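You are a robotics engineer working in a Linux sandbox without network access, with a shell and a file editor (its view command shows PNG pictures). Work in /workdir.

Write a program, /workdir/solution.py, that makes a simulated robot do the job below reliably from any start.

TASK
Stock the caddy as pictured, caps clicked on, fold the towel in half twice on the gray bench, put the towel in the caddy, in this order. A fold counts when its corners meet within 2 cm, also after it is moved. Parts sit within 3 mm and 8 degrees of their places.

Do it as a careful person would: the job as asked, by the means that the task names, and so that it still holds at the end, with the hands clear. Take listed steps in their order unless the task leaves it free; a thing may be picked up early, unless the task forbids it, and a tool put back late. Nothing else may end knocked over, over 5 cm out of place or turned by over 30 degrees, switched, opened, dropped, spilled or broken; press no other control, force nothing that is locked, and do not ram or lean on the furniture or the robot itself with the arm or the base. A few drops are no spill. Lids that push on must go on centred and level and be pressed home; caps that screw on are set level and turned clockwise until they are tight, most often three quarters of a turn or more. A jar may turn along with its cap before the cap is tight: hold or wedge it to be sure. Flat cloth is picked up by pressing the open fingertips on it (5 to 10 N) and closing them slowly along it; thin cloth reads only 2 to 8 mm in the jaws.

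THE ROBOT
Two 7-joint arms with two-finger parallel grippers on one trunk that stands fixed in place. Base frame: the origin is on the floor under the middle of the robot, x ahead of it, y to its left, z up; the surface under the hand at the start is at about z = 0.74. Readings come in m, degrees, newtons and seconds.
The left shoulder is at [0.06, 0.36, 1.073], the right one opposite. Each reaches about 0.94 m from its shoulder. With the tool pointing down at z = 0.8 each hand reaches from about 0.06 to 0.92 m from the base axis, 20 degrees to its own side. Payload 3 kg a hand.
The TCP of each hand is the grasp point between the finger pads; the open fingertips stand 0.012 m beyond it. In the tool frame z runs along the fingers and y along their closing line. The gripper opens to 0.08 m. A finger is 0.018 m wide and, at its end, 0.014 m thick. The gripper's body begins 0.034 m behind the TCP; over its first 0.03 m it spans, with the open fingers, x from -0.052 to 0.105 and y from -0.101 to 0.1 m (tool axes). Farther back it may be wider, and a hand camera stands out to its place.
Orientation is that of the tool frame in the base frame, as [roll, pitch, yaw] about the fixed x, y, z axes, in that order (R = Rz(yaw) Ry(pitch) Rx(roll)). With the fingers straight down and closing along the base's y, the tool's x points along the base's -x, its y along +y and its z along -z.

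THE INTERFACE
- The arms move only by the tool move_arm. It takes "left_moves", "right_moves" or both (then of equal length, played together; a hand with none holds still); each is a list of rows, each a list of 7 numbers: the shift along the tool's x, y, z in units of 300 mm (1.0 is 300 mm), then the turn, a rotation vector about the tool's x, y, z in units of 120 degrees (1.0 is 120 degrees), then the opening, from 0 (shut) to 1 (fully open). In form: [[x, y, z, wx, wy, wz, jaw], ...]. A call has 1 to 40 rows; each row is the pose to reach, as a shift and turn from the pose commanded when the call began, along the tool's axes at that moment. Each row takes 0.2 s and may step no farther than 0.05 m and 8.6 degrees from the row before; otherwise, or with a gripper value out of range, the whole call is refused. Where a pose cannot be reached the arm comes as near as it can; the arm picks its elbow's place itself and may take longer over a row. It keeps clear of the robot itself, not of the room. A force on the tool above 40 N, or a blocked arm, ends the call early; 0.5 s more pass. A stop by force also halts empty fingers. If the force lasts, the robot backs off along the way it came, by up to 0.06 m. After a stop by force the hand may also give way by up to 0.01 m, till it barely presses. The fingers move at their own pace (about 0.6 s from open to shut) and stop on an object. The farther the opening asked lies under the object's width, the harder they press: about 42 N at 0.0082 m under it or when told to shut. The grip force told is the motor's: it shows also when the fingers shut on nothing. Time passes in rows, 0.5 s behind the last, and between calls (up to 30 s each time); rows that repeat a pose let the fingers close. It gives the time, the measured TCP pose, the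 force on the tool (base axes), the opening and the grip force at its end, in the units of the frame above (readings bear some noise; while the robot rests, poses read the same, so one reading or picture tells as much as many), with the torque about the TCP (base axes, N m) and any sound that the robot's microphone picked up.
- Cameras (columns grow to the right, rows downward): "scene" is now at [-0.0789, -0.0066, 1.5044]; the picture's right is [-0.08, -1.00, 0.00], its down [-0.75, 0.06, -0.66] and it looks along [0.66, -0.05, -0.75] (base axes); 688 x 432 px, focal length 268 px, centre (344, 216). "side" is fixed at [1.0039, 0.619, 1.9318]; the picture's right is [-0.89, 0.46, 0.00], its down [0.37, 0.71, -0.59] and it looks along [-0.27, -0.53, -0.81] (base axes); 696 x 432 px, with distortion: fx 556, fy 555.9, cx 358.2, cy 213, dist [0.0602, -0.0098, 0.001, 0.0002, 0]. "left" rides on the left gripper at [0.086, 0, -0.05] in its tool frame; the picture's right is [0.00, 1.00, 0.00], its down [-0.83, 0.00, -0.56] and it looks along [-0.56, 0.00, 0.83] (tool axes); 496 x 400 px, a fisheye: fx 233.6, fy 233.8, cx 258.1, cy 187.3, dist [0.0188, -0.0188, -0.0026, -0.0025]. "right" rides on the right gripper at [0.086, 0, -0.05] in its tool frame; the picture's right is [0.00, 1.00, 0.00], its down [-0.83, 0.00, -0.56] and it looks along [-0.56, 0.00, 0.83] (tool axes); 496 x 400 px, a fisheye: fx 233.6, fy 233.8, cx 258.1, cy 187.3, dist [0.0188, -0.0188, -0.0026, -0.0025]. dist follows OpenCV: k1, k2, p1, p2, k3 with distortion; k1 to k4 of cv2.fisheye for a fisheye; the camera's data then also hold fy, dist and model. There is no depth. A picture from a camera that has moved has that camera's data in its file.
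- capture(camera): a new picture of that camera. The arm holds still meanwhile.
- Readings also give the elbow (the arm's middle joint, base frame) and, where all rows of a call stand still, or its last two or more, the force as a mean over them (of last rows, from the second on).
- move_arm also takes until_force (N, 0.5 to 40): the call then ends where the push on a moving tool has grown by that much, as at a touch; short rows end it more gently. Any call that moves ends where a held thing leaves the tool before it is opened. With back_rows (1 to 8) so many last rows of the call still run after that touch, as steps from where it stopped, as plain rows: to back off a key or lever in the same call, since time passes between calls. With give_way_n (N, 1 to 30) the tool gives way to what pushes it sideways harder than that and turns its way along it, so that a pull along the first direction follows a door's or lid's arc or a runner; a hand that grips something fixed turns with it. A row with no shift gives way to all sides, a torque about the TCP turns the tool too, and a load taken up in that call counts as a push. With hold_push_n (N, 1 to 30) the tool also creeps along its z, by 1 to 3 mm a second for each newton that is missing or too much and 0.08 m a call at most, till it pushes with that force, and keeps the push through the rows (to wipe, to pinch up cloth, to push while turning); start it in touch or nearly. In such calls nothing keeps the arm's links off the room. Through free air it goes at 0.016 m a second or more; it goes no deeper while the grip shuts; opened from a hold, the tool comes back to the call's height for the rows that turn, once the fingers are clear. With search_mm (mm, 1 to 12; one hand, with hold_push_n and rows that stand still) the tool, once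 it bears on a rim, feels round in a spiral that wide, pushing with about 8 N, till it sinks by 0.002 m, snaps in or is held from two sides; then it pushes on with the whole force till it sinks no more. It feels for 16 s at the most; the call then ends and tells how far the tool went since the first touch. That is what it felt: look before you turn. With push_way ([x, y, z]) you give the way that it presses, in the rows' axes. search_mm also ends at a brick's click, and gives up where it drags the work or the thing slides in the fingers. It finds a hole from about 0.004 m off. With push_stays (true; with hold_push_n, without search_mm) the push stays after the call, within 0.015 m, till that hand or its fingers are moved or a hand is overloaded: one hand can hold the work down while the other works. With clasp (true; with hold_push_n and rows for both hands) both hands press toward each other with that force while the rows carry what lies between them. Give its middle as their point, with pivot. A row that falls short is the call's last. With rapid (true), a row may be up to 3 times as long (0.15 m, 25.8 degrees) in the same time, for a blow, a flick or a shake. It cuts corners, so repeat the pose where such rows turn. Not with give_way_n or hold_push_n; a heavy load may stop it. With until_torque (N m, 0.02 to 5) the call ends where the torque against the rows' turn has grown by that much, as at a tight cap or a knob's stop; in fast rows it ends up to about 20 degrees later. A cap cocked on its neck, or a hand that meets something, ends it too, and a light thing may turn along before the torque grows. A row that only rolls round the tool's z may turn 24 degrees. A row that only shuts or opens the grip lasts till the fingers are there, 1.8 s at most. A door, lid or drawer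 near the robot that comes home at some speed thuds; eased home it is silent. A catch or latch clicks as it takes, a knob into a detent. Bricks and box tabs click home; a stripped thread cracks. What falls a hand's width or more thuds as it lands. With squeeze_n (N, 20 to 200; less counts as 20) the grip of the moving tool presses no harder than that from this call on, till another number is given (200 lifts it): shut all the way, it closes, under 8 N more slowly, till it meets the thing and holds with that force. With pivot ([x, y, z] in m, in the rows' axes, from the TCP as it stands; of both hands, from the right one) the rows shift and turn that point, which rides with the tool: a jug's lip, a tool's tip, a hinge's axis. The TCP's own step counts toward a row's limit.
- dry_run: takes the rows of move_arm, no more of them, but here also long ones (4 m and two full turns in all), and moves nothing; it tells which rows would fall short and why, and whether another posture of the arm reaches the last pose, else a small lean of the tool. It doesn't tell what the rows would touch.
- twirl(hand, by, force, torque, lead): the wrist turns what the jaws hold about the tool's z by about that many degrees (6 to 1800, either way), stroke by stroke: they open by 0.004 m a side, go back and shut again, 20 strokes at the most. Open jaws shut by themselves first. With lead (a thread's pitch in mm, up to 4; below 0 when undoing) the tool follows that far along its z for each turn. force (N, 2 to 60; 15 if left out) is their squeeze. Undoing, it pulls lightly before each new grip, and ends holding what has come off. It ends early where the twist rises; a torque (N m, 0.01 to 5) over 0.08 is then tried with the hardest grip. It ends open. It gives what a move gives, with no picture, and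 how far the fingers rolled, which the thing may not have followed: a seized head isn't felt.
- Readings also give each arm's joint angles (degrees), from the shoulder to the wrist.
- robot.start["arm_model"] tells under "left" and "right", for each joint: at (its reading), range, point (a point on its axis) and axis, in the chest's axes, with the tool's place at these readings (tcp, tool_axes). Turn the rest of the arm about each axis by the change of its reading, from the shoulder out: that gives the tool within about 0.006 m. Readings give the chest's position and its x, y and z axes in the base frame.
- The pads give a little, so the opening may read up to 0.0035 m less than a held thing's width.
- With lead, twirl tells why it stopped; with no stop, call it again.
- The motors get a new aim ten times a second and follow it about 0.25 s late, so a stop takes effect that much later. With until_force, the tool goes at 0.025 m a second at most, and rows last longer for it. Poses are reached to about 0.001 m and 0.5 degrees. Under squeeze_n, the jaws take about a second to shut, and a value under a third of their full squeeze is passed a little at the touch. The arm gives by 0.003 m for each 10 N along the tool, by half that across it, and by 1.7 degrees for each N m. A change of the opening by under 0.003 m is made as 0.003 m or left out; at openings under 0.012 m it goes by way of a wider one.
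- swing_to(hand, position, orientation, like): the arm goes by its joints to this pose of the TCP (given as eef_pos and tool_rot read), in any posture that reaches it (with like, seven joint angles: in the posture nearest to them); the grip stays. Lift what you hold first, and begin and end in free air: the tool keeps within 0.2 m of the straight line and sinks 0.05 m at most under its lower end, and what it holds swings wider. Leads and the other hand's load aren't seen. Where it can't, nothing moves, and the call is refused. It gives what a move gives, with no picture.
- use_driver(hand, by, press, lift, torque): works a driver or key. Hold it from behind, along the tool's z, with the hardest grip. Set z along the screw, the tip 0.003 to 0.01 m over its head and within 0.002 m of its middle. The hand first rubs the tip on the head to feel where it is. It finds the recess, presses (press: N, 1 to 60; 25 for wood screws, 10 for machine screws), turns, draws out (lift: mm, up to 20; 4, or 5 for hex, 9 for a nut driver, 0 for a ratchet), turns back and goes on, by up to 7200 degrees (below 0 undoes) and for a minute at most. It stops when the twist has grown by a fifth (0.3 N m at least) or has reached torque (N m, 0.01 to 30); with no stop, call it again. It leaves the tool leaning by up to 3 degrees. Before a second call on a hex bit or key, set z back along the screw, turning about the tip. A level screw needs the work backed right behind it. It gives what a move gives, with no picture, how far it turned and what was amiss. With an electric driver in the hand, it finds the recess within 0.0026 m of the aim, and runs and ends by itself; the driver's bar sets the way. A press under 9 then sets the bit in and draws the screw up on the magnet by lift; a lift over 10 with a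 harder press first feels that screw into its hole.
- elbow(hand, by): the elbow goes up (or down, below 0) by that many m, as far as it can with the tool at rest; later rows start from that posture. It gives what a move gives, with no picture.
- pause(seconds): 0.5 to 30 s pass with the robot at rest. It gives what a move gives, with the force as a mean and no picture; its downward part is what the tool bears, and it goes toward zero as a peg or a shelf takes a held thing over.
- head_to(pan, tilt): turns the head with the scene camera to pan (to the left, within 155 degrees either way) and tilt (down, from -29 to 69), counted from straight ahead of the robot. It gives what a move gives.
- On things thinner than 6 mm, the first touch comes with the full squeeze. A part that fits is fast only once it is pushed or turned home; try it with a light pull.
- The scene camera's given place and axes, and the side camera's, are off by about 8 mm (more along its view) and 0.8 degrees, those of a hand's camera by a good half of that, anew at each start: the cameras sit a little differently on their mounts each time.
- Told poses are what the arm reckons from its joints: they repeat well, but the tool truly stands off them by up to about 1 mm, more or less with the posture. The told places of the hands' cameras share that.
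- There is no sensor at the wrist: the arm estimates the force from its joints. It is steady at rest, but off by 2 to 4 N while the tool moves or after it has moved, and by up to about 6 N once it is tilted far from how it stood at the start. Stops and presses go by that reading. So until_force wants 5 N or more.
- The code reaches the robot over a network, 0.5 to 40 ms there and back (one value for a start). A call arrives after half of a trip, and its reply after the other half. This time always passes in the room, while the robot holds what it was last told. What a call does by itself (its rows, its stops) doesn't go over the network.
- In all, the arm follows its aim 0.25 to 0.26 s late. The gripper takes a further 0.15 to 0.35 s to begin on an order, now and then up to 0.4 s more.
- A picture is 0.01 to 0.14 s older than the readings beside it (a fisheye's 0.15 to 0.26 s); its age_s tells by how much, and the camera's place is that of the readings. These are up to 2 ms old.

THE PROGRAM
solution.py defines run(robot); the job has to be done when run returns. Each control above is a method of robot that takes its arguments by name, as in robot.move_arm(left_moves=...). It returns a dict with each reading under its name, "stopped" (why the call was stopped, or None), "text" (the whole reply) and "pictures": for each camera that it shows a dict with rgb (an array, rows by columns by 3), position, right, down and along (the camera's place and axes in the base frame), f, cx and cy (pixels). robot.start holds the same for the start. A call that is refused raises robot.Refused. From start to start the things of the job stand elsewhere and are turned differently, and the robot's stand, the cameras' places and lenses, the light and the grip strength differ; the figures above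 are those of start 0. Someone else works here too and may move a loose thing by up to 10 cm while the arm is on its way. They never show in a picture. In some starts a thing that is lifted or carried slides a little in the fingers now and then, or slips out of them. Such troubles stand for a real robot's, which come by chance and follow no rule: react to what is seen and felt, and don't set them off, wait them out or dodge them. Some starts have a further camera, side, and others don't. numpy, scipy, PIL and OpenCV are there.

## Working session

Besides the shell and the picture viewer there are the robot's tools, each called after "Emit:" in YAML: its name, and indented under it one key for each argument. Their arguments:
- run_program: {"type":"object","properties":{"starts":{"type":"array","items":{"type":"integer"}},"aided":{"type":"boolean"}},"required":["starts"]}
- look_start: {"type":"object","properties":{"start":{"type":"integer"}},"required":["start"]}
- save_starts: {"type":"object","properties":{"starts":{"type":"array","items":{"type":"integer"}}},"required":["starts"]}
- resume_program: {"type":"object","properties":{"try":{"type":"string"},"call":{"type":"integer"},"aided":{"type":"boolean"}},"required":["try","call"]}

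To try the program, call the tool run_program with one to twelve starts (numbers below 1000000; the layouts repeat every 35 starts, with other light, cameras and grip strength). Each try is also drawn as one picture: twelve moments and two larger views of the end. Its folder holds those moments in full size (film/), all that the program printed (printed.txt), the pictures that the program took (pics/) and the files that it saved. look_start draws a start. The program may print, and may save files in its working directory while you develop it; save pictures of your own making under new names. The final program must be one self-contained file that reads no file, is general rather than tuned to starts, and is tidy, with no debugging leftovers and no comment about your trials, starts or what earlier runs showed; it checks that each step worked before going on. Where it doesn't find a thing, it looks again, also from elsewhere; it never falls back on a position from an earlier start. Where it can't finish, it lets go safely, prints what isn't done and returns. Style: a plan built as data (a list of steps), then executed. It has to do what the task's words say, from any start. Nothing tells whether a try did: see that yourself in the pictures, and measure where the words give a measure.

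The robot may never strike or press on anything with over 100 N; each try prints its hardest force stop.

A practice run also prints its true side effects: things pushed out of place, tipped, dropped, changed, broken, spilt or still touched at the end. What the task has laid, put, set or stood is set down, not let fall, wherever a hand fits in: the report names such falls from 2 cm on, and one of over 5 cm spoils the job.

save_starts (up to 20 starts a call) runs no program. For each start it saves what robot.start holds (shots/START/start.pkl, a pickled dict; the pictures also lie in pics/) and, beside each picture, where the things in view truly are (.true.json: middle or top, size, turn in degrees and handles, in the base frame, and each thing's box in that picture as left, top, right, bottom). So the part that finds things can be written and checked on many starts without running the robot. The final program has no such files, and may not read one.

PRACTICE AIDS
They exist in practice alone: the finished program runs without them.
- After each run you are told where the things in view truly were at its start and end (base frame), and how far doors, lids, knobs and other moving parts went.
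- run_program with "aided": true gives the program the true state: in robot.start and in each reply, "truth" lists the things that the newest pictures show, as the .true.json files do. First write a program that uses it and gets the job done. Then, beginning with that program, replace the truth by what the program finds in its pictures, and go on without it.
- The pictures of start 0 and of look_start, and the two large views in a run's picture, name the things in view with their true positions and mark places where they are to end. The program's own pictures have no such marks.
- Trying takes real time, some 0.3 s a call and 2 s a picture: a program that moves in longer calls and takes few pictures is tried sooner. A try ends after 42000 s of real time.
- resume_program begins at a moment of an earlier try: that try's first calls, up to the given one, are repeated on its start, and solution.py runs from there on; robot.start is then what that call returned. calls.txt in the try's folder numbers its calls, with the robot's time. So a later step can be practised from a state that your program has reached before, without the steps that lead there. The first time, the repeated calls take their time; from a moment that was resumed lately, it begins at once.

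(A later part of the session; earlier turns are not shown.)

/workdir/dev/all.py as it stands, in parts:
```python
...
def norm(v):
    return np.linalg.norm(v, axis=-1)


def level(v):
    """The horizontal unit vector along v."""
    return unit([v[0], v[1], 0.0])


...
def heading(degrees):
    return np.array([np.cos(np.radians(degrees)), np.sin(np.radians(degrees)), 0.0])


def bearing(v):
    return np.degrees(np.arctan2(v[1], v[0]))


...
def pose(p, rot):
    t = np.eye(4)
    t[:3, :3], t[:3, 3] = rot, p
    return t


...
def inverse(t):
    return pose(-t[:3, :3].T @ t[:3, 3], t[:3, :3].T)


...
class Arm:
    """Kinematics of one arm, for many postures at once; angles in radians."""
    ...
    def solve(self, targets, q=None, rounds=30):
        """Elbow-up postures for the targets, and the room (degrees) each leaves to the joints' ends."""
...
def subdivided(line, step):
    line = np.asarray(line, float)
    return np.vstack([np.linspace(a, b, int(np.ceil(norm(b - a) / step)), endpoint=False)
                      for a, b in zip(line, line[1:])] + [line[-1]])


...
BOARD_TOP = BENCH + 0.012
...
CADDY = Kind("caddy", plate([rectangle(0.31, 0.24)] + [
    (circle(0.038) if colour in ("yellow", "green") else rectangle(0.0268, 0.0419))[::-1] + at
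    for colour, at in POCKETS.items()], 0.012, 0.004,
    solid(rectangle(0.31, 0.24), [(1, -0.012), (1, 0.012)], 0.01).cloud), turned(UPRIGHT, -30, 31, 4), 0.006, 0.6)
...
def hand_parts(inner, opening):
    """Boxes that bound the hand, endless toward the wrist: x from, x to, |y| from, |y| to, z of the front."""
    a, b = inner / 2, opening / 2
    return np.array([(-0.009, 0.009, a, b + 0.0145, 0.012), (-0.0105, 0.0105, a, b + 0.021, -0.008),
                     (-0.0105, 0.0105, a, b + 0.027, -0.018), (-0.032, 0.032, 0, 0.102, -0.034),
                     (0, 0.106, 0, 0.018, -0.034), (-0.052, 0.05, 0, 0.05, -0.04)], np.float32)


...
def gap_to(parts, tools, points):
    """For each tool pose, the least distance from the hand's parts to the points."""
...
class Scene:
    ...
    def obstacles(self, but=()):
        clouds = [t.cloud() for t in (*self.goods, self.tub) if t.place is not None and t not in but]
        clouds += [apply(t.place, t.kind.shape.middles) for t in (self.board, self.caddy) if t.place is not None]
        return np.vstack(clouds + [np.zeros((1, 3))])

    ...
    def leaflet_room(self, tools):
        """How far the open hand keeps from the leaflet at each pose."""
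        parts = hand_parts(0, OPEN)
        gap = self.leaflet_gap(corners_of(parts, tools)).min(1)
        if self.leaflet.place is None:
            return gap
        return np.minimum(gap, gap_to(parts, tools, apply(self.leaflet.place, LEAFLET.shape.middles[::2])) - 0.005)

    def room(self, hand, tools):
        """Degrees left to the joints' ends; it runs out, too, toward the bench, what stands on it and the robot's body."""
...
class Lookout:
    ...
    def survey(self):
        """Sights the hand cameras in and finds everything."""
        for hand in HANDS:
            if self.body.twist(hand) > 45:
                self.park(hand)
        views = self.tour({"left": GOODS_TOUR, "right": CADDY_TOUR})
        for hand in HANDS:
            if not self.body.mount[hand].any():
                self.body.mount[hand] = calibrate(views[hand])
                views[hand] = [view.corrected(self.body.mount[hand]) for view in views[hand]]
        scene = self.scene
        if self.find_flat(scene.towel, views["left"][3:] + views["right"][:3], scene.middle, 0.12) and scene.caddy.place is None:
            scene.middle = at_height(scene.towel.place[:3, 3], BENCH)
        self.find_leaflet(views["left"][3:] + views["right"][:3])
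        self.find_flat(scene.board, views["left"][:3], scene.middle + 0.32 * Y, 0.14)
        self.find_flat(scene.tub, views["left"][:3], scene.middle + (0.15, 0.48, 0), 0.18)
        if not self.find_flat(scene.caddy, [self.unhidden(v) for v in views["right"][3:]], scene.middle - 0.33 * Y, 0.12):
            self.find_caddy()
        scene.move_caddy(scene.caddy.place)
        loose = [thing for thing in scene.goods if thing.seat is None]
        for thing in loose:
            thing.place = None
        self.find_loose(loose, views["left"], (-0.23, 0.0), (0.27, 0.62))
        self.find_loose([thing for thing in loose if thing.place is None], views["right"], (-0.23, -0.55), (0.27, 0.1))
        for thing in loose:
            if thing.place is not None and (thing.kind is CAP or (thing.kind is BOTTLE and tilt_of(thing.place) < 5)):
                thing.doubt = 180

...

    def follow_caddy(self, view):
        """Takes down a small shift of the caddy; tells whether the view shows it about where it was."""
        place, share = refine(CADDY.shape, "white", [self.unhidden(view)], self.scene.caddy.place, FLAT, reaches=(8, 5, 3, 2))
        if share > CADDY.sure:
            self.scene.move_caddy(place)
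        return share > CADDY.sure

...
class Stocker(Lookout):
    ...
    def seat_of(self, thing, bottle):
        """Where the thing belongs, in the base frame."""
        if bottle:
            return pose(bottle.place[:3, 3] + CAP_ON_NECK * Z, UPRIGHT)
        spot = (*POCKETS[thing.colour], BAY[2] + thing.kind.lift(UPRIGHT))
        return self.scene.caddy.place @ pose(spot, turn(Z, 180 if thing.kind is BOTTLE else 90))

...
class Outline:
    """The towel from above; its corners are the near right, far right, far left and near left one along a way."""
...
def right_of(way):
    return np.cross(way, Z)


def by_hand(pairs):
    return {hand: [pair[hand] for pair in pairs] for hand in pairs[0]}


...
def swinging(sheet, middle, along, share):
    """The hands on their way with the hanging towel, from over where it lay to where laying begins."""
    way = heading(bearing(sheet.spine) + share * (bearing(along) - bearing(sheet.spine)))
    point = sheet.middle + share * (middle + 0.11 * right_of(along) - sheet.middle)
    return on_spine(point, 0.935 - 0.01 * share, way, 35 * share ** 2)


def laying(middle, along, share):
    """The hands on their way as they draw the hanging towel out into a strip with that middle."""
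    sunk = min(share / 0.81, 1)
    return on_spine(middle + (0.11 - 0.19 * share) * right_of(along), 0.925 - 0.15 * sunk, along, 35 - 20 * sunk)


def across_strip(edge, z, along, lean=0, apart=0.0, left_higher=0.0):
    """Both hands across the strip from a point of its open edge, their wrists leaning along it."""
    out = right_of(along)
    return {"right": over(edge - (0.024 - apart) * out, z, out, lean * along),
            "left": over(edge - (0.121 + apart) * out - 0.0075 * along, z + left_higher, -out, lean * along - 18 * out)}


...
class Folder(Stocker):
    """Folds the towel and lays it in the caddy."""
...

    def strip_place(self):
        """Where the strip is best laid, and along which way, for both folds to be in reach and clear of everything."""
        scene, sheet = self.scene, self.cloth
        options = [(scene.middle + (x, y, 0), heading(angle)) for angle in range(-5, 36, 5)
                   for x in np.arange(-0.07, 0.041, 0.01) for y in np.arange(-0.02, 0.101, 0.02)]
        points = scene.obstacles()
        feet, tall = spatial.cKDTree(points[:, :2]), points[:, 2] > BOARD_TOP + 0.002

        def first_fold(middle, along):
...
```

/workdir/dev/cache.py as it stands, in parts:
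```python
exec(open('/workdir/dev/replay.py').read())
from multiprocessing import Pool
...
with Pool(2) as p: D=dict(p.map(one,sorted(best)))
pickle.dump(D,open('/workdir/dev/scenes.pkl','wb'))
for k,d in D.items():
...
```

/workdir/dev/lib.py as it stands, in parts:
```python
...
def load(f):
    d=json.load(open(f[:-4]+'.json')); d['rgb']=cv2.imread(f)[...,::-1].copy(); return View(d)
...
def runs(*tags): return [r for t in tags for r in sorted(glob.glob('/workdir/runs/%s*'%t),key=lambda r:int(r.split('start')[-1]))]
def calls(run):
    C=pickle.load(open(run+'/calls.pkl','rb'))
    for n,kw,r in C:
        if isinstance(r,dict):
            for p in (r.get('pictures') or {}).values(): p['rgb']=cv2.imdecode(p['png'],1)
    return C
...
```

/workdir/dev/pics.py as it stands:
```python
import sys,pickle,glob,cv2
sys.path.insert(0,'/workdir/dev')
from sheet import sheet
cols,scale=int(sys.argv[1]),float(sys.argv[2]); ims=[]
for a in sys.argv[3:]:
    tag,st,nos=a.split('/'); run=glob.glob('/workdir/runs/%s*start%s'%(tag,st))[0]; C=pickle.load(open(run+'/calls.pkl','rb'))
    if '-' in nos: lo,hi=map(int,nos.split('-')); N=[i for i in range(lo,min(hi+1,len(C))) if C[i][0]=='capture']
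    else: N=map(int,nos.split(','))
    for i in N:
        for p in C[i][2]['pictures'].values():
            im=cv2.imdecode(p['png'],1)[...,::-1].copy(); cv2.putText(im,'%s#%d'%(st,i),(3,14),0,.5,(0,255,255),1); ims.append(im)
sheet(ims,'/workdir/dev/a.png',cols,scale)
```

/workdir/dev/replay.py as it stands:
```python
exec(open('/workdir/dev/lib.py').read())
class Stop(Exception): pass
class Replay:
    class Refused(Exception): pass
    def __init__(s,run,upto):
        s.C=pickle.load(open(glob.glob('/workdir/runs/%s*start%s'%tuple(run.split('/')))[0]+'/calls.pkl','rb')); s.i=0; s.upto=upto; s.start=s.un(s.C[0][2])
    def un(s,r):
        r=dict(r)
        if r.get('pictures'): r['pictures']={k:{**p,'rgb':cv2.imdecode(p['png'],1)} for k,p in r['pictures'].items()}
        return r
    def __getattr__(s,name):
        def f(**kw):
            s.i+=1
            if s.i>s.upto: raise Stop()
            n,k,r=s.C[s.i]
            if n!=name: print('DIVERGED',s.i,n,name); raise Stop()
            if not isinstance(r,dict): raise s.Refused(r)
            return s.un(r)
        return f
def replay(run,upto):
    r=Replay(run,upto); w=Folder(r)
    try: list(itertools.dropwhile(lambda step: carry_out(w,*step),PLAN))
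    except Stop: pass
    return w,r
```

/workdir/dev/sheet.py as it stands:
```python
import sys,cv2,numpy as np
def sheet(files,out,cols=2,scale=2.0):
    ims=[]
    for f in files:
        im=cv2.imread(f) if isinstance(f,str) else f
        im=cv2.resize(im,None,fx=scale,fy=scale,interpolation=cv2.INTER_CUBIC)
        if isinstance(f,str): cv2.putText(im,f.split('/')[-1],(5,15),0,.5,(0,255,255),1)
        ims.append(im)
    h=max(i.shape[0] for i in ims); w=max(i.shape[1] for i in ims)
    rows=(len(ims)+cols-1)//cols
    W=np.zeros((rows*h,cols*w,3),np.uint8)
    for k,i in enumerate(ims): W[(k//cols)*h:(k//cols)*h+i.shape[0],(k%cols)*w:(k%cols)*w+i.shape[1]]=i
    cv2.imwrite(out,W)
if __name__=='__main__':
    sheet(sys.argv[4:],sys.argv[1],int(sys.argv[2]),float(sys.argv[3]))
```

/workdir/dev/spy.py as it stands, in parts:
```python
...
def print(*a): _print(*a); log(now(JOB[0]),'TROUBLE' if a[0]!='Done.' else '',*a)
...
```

```bash
cd /workdir && cat > dev/sc.py <<'E'
exec(open('/workdir/dev/replay.py').read())
D=pickle.load(open('/workdir/dev/scenes.pkl','rb'))
class Dummy:
    def __init__(s,start): s.start=start
def load_scene(k,seated=True):
    d=D[k]; w=Folder(Dummy(d['start'])); S=w.scene; S.middle=d['middle']
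    for t in (S.towel,S.caddy,S.board,S.tub,S.leaflet,*S.goods): t.place=d['places'][t.name]
    if seated:
        for t,b in zip(S.goods,(None,None,S.goods[0],S.goods[1],None,None)): t.place=w.seat_of(t,b); t.seat=inverse(S.caddy.place)@t.place
    c=d['corners']; w.cloth=Outline(subdivided(np.vstack([c,c[:1]]),.003),X); return w
E
cat > /tmp/t.py <<'E'
exec(open('/workdir/dev/sc.py').read())
def comps(w,opts):
    scene,sheet=w.scene,w.cloth; points=scene.obstacles(); tall=points[:,2]>BOARD_TOP+.002; feet=spatial.cKDTree(points[:,:2])
    for x,y,a in opts:
        middle,along=scene.middle+(x/1000,y/1000,0),heading(a); out=right_of(along)
        pairs=[swinging(sheet, middle, along, share) for share in (0.75, 1)] + [laying(middle, along, 1.15)]+[across_strip(middle + 0.083 * out + ahead * along, 0.76, along, lean) for ahead, lean in ((0.16, 3), (-0.12, -10), (-0.205, 0))]
        swept = np.array([middle + a * along + b * out for a in (-0.175, 0.175) for b in (-0.085, 0.085, 0.125)])
        s='%4d %4d @%3d feet %3.0f over %3.0f %3.0f'%(x,y,a,1000*feet.query(swept[:,:2])[0].min(),*(1000*(scene.middle[0]-.215-swept[:2,0])))
        for hand,tools in by_hand(pairs).items():
            tools=np.array(tools); f=lambda v:str(np.round(v).astype(int).tolist()).replace(' ','')
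            s+=' | %s room %s leaf %.0f tall %.0f low %.0f'%(hand[0],f(scene.room(hand,tools)[0]),1000*scene.leaflet_room(tools).min(),1000*gap_to(hand_parts(0,.075),tools,points[tall]).min(),1000*gap_to(hand_parts(0,.075),tools,points[~tall]).min())
        print(s)
for k,used in {13:(0,100,35),30:(-70,80,30),34:(-70,80,30),8:(-20,40,20),22:(0,80,15)}.items():
    w=load_scene(k); seen=[]
    def cf(paths):
        f=sys._getframe(1)
        while f.f_code.co_name!='strip_place': f=f.f_back
        seen.append((f.f_locals['options'],f.f_locals['costs'])); return True
    w.body.could_follow=cf; w.strip_place(); O,K=seen[0]
    o=[(*np.round((m-w.scene.middle)[:2]*1000).astype(int),round(bearing(a))) for m,a in O]
    order=np.argsort(K); print('LAYOUT',k,np.round(w.scene.middle[:2],2),'used rank',list(order).index(o.index(used)),'cost %.1f'%K[o.index(used)],'best',np.round(K[order[[0,3,10,49]]],1))
    comps(w,[o[i] for i in order[[0,3,10]]]+[used,(-40,40,10),(-50,20,0)])
E
python3 /tmp/t.py
```

```text
LAYOUT 13 [ 0.47 -0.12] used rank 0 cost 2.1 best [2.1 2.6 3.9 8. ]
   0  100 @ 35 feet  22 over -23 -120 | l room [53,30,34,41,24,24] leaf 59 tall 75 low 17 | r room [29,42,58,7,24,29] leaf 14 tall 54 low 60
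 -50  100 @ 20 feet  16 over  29 -30 | l room [54,37,29,38,13,14] leaf 75 tall 83 low 15 | r room [11,34,49,13,16,12] leaf 26 tall 87 low 56
 -40  100 @ 20 feet  26 over  19 -40 | l room [55,38,31,33,13,15] leaf 66 tall 82 low 9 | r room [17,37,53,8,18,11] leaf 17 tall 85 low 49
   0  100 @ 35 feet  22 over -23 -120 | l room [53,30,34,41,24,24] leaf 59 tall 75 low 17 | r room [29,42,58,7,24,29] leaf 14 tall 54 low 60
 -40   40 @ 10 feet  86 over  12 -17 | l room [59,42,37,23,16,18] leaf 46 tall 151 low 3 | r room [2,26,51,7,36,19] leaf 14 tall 65 low 35
 -50   20 @  0 feet 103 over  10  10 | l room [61,38,32,22,15,17] leaf 43 tall 187 low 30 | r room [-6,14,46,16,32,18] leaf 31 tall 69 low 31
LAYOUT 30 [ 0.52 -0.07] used rank 0 cost 5.8 best [ 5.8  9.  11.2 17.1]
 -70   80 @ 30 feet   7 over  49 -36 | l room [32,24,36,44,16,17] leaf 48 tall 136 low 8 | r room [33,45,58,9,24,29] leaf 17 tall 44 low 73
 -70    0 @ 15 feet  53 over  46   2 | l room [43,44,36,7,18,19] leaf 13 tall 178 low 30 | r room [21,29,55,5,12,16] leaf 10 tall 28 low 52
 -70  -20 @ 10 feet  58 over  42  13 | l room [48,44,16,-1,18,20] leaf 9 tall 173 low 40 | r room [9,25,53,11,36,20] leaf 21 tall 19 low 51
 -70   80 @ 30 feet   7 over  49 -36 | l room [32,24,36,44,16,17] leaf 48 tall 136 low 8 | r room [33,45,58,9,24,29] leaf 17 tall 44 low 73
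 -40   40 @ 10 feet  94 over  12 -17 | l room [29,29,28,-3,14,16] leaf -7 tall 166 low 25 | r room [29,50,56,-4,25,29] leaf -24 tall 63 low 42
 -50   20 @  0 feet 101 over  10  10 | l room [41,34,8,-3,13,16] leaf -9 tall 186 low 33 | r room [22,49,50,-1,25,29] leaf 6 tall 67 low 32
LAYOUT 34 [ 0.67 -0.17] used rank 1 cost 7.2 best [ 5.4  7.5  8.8 13. ]
 -70   20 @ 25 feet  40 over  50 -22 | l room [19,-3,42,25,39,40] leaf 50 tall 167 low 21 | r room [60,60,57,14,31,37] leaf 29 tall 23 low 52
 -60   20 @ 25 feet  39 over  40 -32 | l room [14,-12,38,20,40,40] leaf 41 tall 163 low 21 | r room [61,63,57,10,32,39] leaf 20 tall 16 low 50
 -60   40 @ 25 feet  58 over  40 -32 | l room [21,-2,41,18,38,38] leaf 37 tall 147 low 5 | r room [62,66,59,7,32,39] leaf 15 tall 32 low 58
 -70   80 @ 30 feet   8 over  49 -36 | l room [37,34,53,32,35,35] leaf 65 tall 113 low 8 | r room [62,69,59,5,33,40] leaf 10 tall 45 low 73
 -40   40 @ 10 feet  95 over  12 -17 | l room [-12,-42,13,-7,34,38] leaf 1 tall 141 low 27 | r room [62,74,67,5,32,39] leaf 11 tall 64 low 32
 -50   20 @  0 feet 101 over  10  10 | l room [-24,-59,8,-37,35,42] leaf 13 tall 185 low 33 | r room [54,70,64,19,31,37] leaf 38 tall 67 low 30
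LAYOUT 8 [ 0.47 -0.17] used rank 7 cost 5.5 best [4.2 5.  5.5 7.6]
 -30   40 @ 25 feet  60 over  10 -62 | l room [55,45,29,18,30,30] leaf 35 tall 142 low 16 | r room [12,-6,34,7,32,13] leaf 15 tall 22 low 52
 -50   40 @ 25 feet  60 over  30 -42 | l room [58,48,38,25,30,24] leaf 50 tall 146 low 14 | r room [7,-8,30,16,26,7] leaf 32 tall 31 low 56
 -30   60 @ 10 feet 106 over   2 -27 | l room [57,47,12,6,20,21] leaf 12 tall 107 low 23 | r room [5,-10,52,12,32,15] leaf 23 tall 79 low 31
 -20   40 @ 20 feet  70 over  -1 -60 | l room [52,43,19,9,27,28] leaf 19 tall 125 low 23 | r room [13,-12,41,6,33,14] leaf 12 tall 34 low 53
 -40   40 @ 10 feet  95 over  12 -17 | l room [61,50,20,13,22,23] leaf 27 tall 129 low 30 | r room [5,-26,48,19,26,9] leaf 38 tall 64 low 35
 -50   20 @  0 feet 102 over  10  10 | l room [64,46,22,19,20,22] leaf 39 tall 165 low 40 | r room [-4,-33,46,34,21,6] leaf 67 tall 68 low 30
LAYOUT 22 [ 0.47 -0.27] used rank 27 cost 3.9 best [1.3 1.8 2.5 4.7]
   0   40 @ 20 feet  70 over -21 -80 | l room [45,31,39,21,40,16] leaf 43 tall 123 low 30 | r room [10,8,26,7,23,14] leaf 14 tall 31 low 45
 -10   60 @ 20 feet  90 over -11 -70 | l room [51,41,42,24,38,19] leaf 48 tall 106 low 17 | r room [8,3,26,10,28,11] leaf 21 tall 48 low 33
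 -20   20 @ 15 feet  61 over  -4 -48 | l room [42,25,42,29,32,9] leaf 58 tall 150 low 30 | r room [2,2,26,20,22,5] leaf 40 tall 34 low 50
   0   80 @ 15 feet 115 over -24 -68 | l room [51,39,30,15,32,33] leaf 29 tall 89 low 30 | r room [9,-8,35,6,32,13] leaf 13 tall 77 low 30
 -40   40 @ 10 feet  96 over  12 -17 | l room [48,35,44,33,33,19] leaf 65 tall 140 low 30 | r room [-6,-12,26,31,14,-3] leaf 62 tall 65 low 30
 -50   20 @  0 feet 102 over  10  10 | l room [41,19,42,33,31,27] leaf 67 tall 179 low 42 | r room [-13,-23,25,40,8,-9] leaf 80 tall 68 low 30
```

```bash
cd /workdir && cat > /tmp/t.py <<'E'
exec(open('/workdir/dev/lib.py').read())
import re
for run in runs('062'):
    if not run.endswith(('1098','1115','1119')): continue
    C=pickle.load(open(run+'/calls.pkl','rb')); last=None
    for i,(n,kw,r) in enumerate(C):
        if isinstance(r,dict):
            for t in r.get('truth') or []:
                if t['name']=='care goods board':
                    c=np.array(t['centre'])
                    if last is None or norm(c-last[1])>.002: print(run[-4:],last and last[0],'->',i,c,t['yaw'])
                    last=(i,c)
LAY={22:(.47,-.27),32:(.47,-.22),8:(.47,-.17),28:(.47,-.17),13:(.47,-.12),18:(.47,-.12),33:(.47,-.07),12:(.52,-.27),24:(.52,-.27),1:(.52,-.22),6:(.52,-.22),16:(.52,-.22),31:(.52,-.22),17:(.52,-.12),21:(.52,-.07),30:(.52,-.07),23:(.57,-.27),25:(.57,-.27),4:(.57,-.22),19:(.57,-.22),26:(.57,-.22),27:(.57,-.22),2:(.57,-.17),5:(.57,-.17),9:(.57,-.17),10:(.57,-.17),14:(.57,-.17),20:(.57,-.07),7:(.62,-.12),11:(.62,-.12),15:(.62,-.12),3:(.67,-.17),34:(.67,-.17),0:(.67,-.12),29:(.67,-.07)}
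for run in runs('060','061','062'):
    C=pickle.load(open(run+'/calls.pkl','rb'))
    # laying call: both hands, the one before the opening
    two=[i for i,(n,kw,r) in enumerate(C) if 'left_moves' in kw and 'right_moves' in kw and n=='move_arm' and isinstance(r,dict) and abs(r['left_eef_pos'][2]-.775)<.003 and r['left_gripper_width']<.02]
    if not two: continue
    i=two[0]; r=C[i][2]; L,R=np.array(r['left_eef_pos']),np.array(r['right_eef_pos']); al=level(L-R); out=right_of(al); mid=(L+R)/2+.08*out
    for n,kw,r in C[i+4:i+14]:
        t=[t for t in (r.get('truth') or []) if t['name']=='towel'] if isinstance(r,dict) and n=='capture' else []
        if t:
            c=np.array(t[0]['own_corners'])-mid; print(run[-9:],'@%.0f'%bearing(al),' '.join('%4.0f,%3.0f'%(p@al*1000,p@out*1000) for p in c)); break
E
python3 /tmp/t.py
```

```text
1098 None -> 0 [0.428 0.19  0.746] -97.0
1098 313 -> 314 [0.418 0.203 0.746] -96.0
1098 332 -> 333 [0.416 0.203 0.746] -97.0
1098 333 -> 334 [0.412 0.203 0.746] -98.0
1115 None -> 0 [0.485 0.253 0.746] -89.0
1115 267 -> 268 [0.474 0.274 0.746] -89.0
1119 None -> 2 [0.613 0.151 0.746] -88.0
1119 432 -> 433 [0.603 0.17  0.746] -88.0
60_start2 @30  175, 69 -167, 67 -176, 69  168, 67
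60_start4 @10  174, 67 -167, 64 -178, 69  166, 65
60_start5 @10  178, 62 -164, 65 -174, 70  170, 64
60_start6 @35  176, 66 -167, 65 -175, 68  168, 63
60_start9 @20  178, 61 -163, 66 -174, 69  170, 61
0_start10 @9  179, 64 -162, 65 -174, 69  169, 64
0_start11 @5  175, 62 -167, 61 -177, 68  167, 61
0_start14 @35  177, 61 -166, 65 -175, 68  170, 61
0_start15 @10  176, 65 -165, 66 -176, 71  168, 68
0_start16 @15  172, 63 -168, 65 -180, 64  164, 64
0_start17 @10  179, 64 -161, 68 -173, 69  170, 63
0_start20 @5  177, 60 -163, 62 -175, 66  169, 62
start1051 @30  169, 67 -174, 58 -180, 60  161, 66
start1057 @10  177, 63 -165, 62 -175, 68  169, 61
start1068 @5  181, 61 -160, 66 -172, 71  172, 64
start1069 @20  176, 67 -166, 62 -174, 66  169, 65
start1071 @25  177, 66 -166, 68 -176, 67  168, 65
start1076 @20  176, 64 -165, 66 -175, 73  169, 67
start1077 @10  177, 62 -166, 63 -176, 68  169, 64
start1079 @10  180, 62 -162, 65 -171, 71  172, 65
start1080 @20  184, 63 -160, 67 -167, 68  172, 63
start1081 @5  178, 66 -164, 69 -174, 71  170, 65
start1082 @15  174, 65 -167, 63 -176, 70  168, 66
start1083 @25  176, 64 -166, 63 -176, 65  168, 63
start1085 @25  182, 52 -159, 63 -168, 65  175, 53
start1086 @25  180, 65 -163, 66 -174, 70  170, 66
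start1087 @30  177, 68 -166, 66 -174, 69  169, 66
start1093 @20  175, 64 -166, 65 -176, 71  167, 66
start1098 @35  175, 66 -168, 64 -177, 68  167, 64
start1107 @15  173, 64 -170, 64 -178, 68  165, 63
start1110 @20  177, 62 -165, 64 -175, 69  170, 64
start1114 @25  177, 60 -163, 66 -176, 66  168, 63
start1115 @30  180, 66 -163, 65 -171, 69  173, 64
start1118 @15  178, 62 -164, 64 -175, 68  170, 65
start1119 @30  169, 60 -173, 57 -182, 61  162, 64
```

```bash
cd /workdir && cat > /tmp/t.py <<'E'
exec(open('/workdir/dev/lib.py').read())
def show(tag,nos,h='right'):
    run=glob.glob('/workdir/runs/%s*start%s'%tuple(tag.split('/')))[0]; C=pickle.load(open(run+'/calls.pkl','rb')); arm=Arm(C[0][2],h)
    print(tag,np.degrees(arm.low).round(),np.degrees(arm.high).round())
    for i in nos:
        r=C[i][2]
        if not isinstance(r,dict) or h+'_eef_pos' not in r or C[i][0]=='pause': continue
        T=pose(r[h+'_eef_pos'],Rotation.from_euler('xyz',r[h+'_tool_rot'],degrees=True).as_matrix())
        print(i,C[i][0],np.round(T[:3,3],3),r[h+'_tool_rot'],np.round(r[h+'_joint angles']).astype(int),'ik',np.degrees(arm.solve(T)[0][0]).round().astype(int),'OOR' if 'out of reach' in r['text'] else '')
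show('062/1098',[348,355,358,361,364,365,366])
show('062/1093',range(428,452))
show('062/1107',[417,418,419,420,421,422,423,424,425,443,446,447,448])
show('062/1115',[282,285,298,301,314,317]); show('062/1115',[282,285,298,301,314,317],'left')
E
python3 /tmp/t.py
```

```text
062/1098 [-164.  -99. -164.    6. -164.  -33. -209.] [164.  99. 164. 174. 164. 179. 119.]
348 move_arm [ 0.432 -0.088  0.785] [-180.0, 0.1, -44.1] [ 14  22  18 142 -23  17 -83] ik [  36   21    0  143    0   16 -100] 
355 move_arm [ 0.402 -0.453  0.958] [179.9, -10.1, -90.0] [ -32  -26   22  163   -1   39 -101] ik [ -46  -30   38  163   13   40 -111] 
358 move_arm [ 0.401 -0.451  0.958] [179.8, -10.2, -180.0] [-48 -22  35 155  12  54 -24] ik [-14 -19   0 155  -3  54 -12] 
361 move_arm [ 0.369 -0.067  0.788] [-179.8, -0.1, 30.1] [  14   19   24  149  -30   15 -145] ik [  44   17    0  150    1   13 -167] 
364 move_arm [ 0.37  -0.067  0.756] [179.9, -0.2, 30.0] [  20   25   16  146  -37   12 -139] ik [  44   23    0  148   -1    8 -166] 
365 move_arm [ 0.424 -0.127  0.756] [179.7, -0.2, 115.8] [ -38   50   58  140  -81   41 -210] ik [ 33  24   0 148   1   9  96] OOR
366 move_arm [ 0.423 -0.127  0.756] [179.7, -0.2, 115.7] [ -46   62   65  140  -89   53 -209] ik [ 33  24   0 148   1   9  96] OOR
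062/1093 [-164.  -99. -164.    6. -164.  -33. -209.] [164.  99. 164. 174. 164. 179. 119.]
428 move_arm [ 0.596 -0.173  0.9  ] [176.8, 0.3, -68.4] [-10  21  30 120 -14  45 -83] ik [ 19  18   0 121   0  44 -93] 
431 move_arm [ 0.607 -0.116  0.77 ] [177.0, -0.3, -68.9] [  2  41  22 111 -25  36 -71] ik [ 24  38   0 112   0  33 -87] 
432 move_arm [ 0.607 -0.116  0.77 ] [177.0, -0.2, -68.9] [  2  41  22 111 -25  36 -71] ik [ 24  38   0 112   0  33 -87] 
433 move_arm [ 0.608 -0.116  0.755] [177.0, -0.2, -68.9] [  2  43  21 110 -26  35 -70] ik [ 24  40   0 111   0  32 -87] 
434 move_arm [ 0.582 -0.124  0.754] [177.1, -0.4, -68.7] [  2  40  21 116 -27  32 -69] ik [ 24  37   0 118   0  28 -87] 
435 move_arm [ 0.422 -0.192  0.842] [-174.4, 0.0, -68.7] [-12   4  34 160 -13  11 -77] ik [ 25   4   0 160  -2  11 -85] 
438 move_arm [ 0.35  -0.222  0.771] [-169.8, 0.2, -68.5] [   3   19    8  152 -126    0   25] ik [ -71  -37  121  159  110   26 -163] 
439 move_arm [ 0.33  -0.235  0.772] [-179.4, -0.1, -69.1] [  8  13   2 166 -60   0 -41] ik [-101  -18  145  163   79   10 -144] 
440 move_arm [ 0.281 -0.25   0.765] [179.7, 0.0, -68.6] [  28   17  -20  162 -105   -6    2] ik [ -87  -20  138  167   97   14 -156] 
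441 move_arm [ 0.408 -0.224  0.854] [-179.6, -0.1, -68.8] [  41   21  -24  128 -164  -33   74] ik [ 21  -2   0 161   0  20 -89] OOR
442 move_arm [ 0.408 -0.223  0.854] [-179.7, -0.1, -68.8] [  42   21  -24  128 -164  -33   74] ik [ 22  -2   0 161   0  20 -89] 
443 move_arm [ 0.408 -0.223  0.858] [-179.6, -0.1, -68.8] [  42   21  -25  128 -164  -33   74] ik [ 22  -3   0 161   0  21 -89] OOR
444 move_arm [ 0.408 -0.223  0.858] [-179.6, -0.1, -68.8] [  42   21  -25  128 -164  -33   74] ik [ 22  -3   0 161   0  21 -89] 
445 move_arm [ 0.406 -0.224  0.861] [-179.0, 0.1, -68.8] [  42   20  -25  129 -164  -33   74] ik [ 21  -4   1 162   0  21 -90] OOR
446 move_arm [ 0.406 -0.223  0.861] [-179.0, 0.1, -68.8] [  42   20  -25  129 -164  -33   74] ik [ 21  -4   1 162   0  21 -90] 
447 move_arm [ 0.406 -0.224  0.865] [-178.5, -0.2, -68.8] [  43   19  -26  130 -165  -33   75] ik [ 19  -4   3 162   0  21 -90] OOR
448 move_arm [ 0.405 -0.224  0.868] [-178.3, 0.2, -68.8] [  43   18  -26  130 -164  -33   74] ik [ 17  -5   4 163   2  21 -91] OOR
449 swing_to [ 0.383 -0.12   0.97 ] [179.9, -22.1, -135.0] [ 45  -4  -7 137  -3  69  -5] ik [ 38  -4   0 137  -3  69  -6] 
450 move_arm [ 0.383 -0.121  0.962] [179.9, -22.1, -135.0] [ 45  -3  -7 137  -3  68  -5] ik [ 38  -3   0 137  -3  68  -6] 
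062/1107 [-164.  -99. -164.    6. -164.  -33. -209.] [164.  99. 164. 174. 164. 179. 119.]
417 move_arm [ 0.343 -0.281  0.772] [-179.5, 0.1, -74.1] [ 12  12  -7 169 -39  -3 -62] ik [-111  -18  146  163   80   10 -150] 
418 move_arm [ 0.293 -0.293  0.764] [179.9, -0.1, -74.0] [-36  17  28 166 -99   8 -15] ik [ -92  -22  134  167  100   16 -162] 
419 move_arm [ 0.422 -0.28   0.855] [-179.6, -0.1, -74.8] [  33   21  -25  129 -164  -33   70] ik [ 12  -2   0 162   0  20 -93] OOR
420 move_arm [ 0.422 -0.28   0.855] [-179.6, -0.1, -74.7] [  33   21  -26  129 -164  -33   70] ik [ 12  -2   0 162   0  20 -93] 
421 move_arm [ 0.422 -0.28   0.859] [-179.6, -0.1, -74.7] [  34   20  -26  129 -164  -33   71] ik [ 12  -3   0 162   0  21 -93] OOR
422 move_arm [ 0.421 -0.281  0.862] [-178.9, 0.1, -74.7] [  34   19  -26  130 -164  -33   70] ik [ 10  -4   3 162   1  21 -94] OOR
423 move_arm [ 0.421 -0.28   0.862] [-178.9, 0.1, -74.7] [  34   19  -26  130 -164  -33   70] ik [ 10  -4   3 163   1  21 -94] 
424 move_arm [ 0.404 -0.171  0.961] [180.0, -22.0, -134.9] [ 42  -5 -11 140  -7  67 -10] ik [ 31  -5   0 140  -6  67 -11] 
443 move_arm [ 0.402 -0.602  0.959] [-179.8, -10.0, 179.8] [-115  -47   80  142   44   66  -67] ik [-33  -8   0 145  -7  52 -28] 
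446 move_arm [ 0.377 -0.209  0.789] [-179.9, 0.1, 19.9] [-109  -15  145  160   46   12 -208] ik [  55   12  -21  162   32    9 -198] 
447 move_arm [ 0.378 -0.209  0.766] [179.7, 0.4, 19.9] [-127  -18  163  158   46    7 -209] ik [  32   16   -3  161   13    3 -184] OOR
448 move_arm [ 0.378 -0.21   0.93 ] [179.7, 0.4, 20.0] [-114   26  135  162  -29   41 -154] ik [   4  -21   24  163   13   38 -184] 
062/1115 [-164.  -99. -164.    6. -164.  -33. -209.] [164.  99. 164. 174. 164. 179. 119.]
282 move_arm [ 0.604 -0.007  0.9  ] [176.9, 0.0, -58.8] [ 13  32  22 101 -14  53 -79] ik [ 33  30   0 102   0  51 -88] 
285 move_arm [0.608 0.044 0.805] [176.8, 0.0, -59.0] [ 20  47  19  92 -19  48 -74] ik [ 36  45   0  92   0  46 -85] 
298 move_arm [ 0.604 -0.008  0.899] [177.1, -0.1, -58.9] [ 13  32  22 102 -15  52 -79] ik [ 33  30   0 102   0  51 -88] 
301 move_arm [0.61  0.04  0.822] [176.8, 0.0, -59.0] [ 19  45  20  92 -18  50 -74] ik [ 36  43   0  93   0  48 -85] 
314 move_arm [ 0.6   -0.007  0.902] [177.3, 0.0, -58.8] [ 13  31  22 102 -14  52 -79] ik [ 33  29   0 103   0  51 -88] 
317 move_arm [0.602 0.049 0.77 ] [177.0, 0.1, -58.9] [ 21  50  18  91 -20  45 -73] ik [ 37  48   0  91   1  43 -85] 
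062/1115 [-164.  -99. -164.    6. -164.  -33. -209.] [164.  99. 164. 174. 164. 179. 119.]
282 move_arm [0.496 0.157 0.9  ] [-177.0, 17.9, 121.2] [ 12   3  14 147  36  20 -67] ik [ 26   3   0 147  38  20 -68] 
285 move_arm [0.545 0.138 0.806] [-176.8, 18.2, 121.8] [ -4  27  27 137  18   6 -57] ik [ 26  24   1 133  54  14 -84] 
298 move_arm [0.495 0.158 0.899] [-176.8, 17.7, 121.7] [  3   4  23 148  35  19 -66] ik [ 26   3   0 147  38  20 -68] 
301 move_arm [0.542 0.14  0.822] [-176.5, 17.4, 121.7] [ -2  23  25 138  21  10 -58] ik [ 26  22   1 135  49  16 -78] 
314 move_arm [0.495 0.155 0.901] [-176.7, 18.2, 121.6] [  6   3  20 147  37  19 -67] ik [ 26   3   0 147  39  20 -68] 
317 move_arm [0.546 0.128 0.77 ] [-176.8, 17.9, 121.4] [ -2  34  25 134  11   3 -52] ik [ 24  31   5 130  57  11 -87] 
```

```bash
cd /workdir && python3 dev/pics.py 4 0.7 062/1110/294-330 && cat > /tmp/t.py <<'E'
exec(open('/workdir/dev/replay.py').read())
_h=hunt
def hunt(kind,*a,**k):
    r=_h(kind,*a,**k)
    if kind is CADDY: print('hunt',len(a[1]),r[0][:3,3],'%.1f'%bearing(r[0][:3,0]),'%.2f'%r[1])
    return r
_r=refine
def refine(shape,*a,**k):
    r=_r(shape,*a,**k)
    if shape is CADDY.shape and sys._getframe(1).f_code.co_name in('find_flat','follow_caddy'): print('  ',sys._getframe(1).f_code.co_name,r[0][:3,3],'%.2f'%r[1])
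    return r
w,r=replay('062/1110',335)
E
python3 /tmp/t.py
```

```text
hunt 3 [ 0.552  -0.5992  0.7526] 0.2 0.90
   follow_caddy [ 0.5523 -0.5999  0.7525] 0.98
   follow_caddy [ 0.552  -0.5965  0.7524] 0.51
   follow_caddy [ 0.5522 -0.6     0.7528] 0.80
   follow_caddy [ 0.5523 -0.5999  0.7529] 0.73
   follow_caddy [ 0.5521 -0.6     0.7527] 0.80
   follow_caddy [ 0.5518 -0.5999  0.7529] 0.79
   follow_caddy [ 0.5525 -0.6006  0.7529] 0.91
   follow_caddy [ 0.5528 -0.6007  0.7531] 0.79
   follow_caddy [ 0.5525 -0.5999  0.753 ] 0.79
   follow_caddy [ 0.5527 -0.6006  0.7532] 0.73
hunt 2 [ 0.5518 -0.6002  0.752 ] 0.1 0.49
   find_flat [ 0.5523 -0.6     0.7534] 0.46
hunt 3 [ 0.5518 -0.6     0.752 ] 0.1 0.47
   find_flat [ 0.5508 -0.6003  0.7523] 0.40
slide it next to the caddy: the caddy is not in sight
hunt 2 [ 0.5522 -0.5998  0.7521] 0.1 0.50
   find_flat [ 0.5527 -0.5996  0.7534] 0.47
hunt 3 [ 0.5523 -0.5997  0.7522] 0.1 0.51
   find_flat [ 0.5524 -0.5996  0.7537] 0.56
slide it next to the caddy: the caddy is not in sight
hunt 2 [ 0.5518 -0.5997  0.7522] 0.1 0.57
   find_flat [ 0.5519 -0.5996  0.7537] 0.63
```

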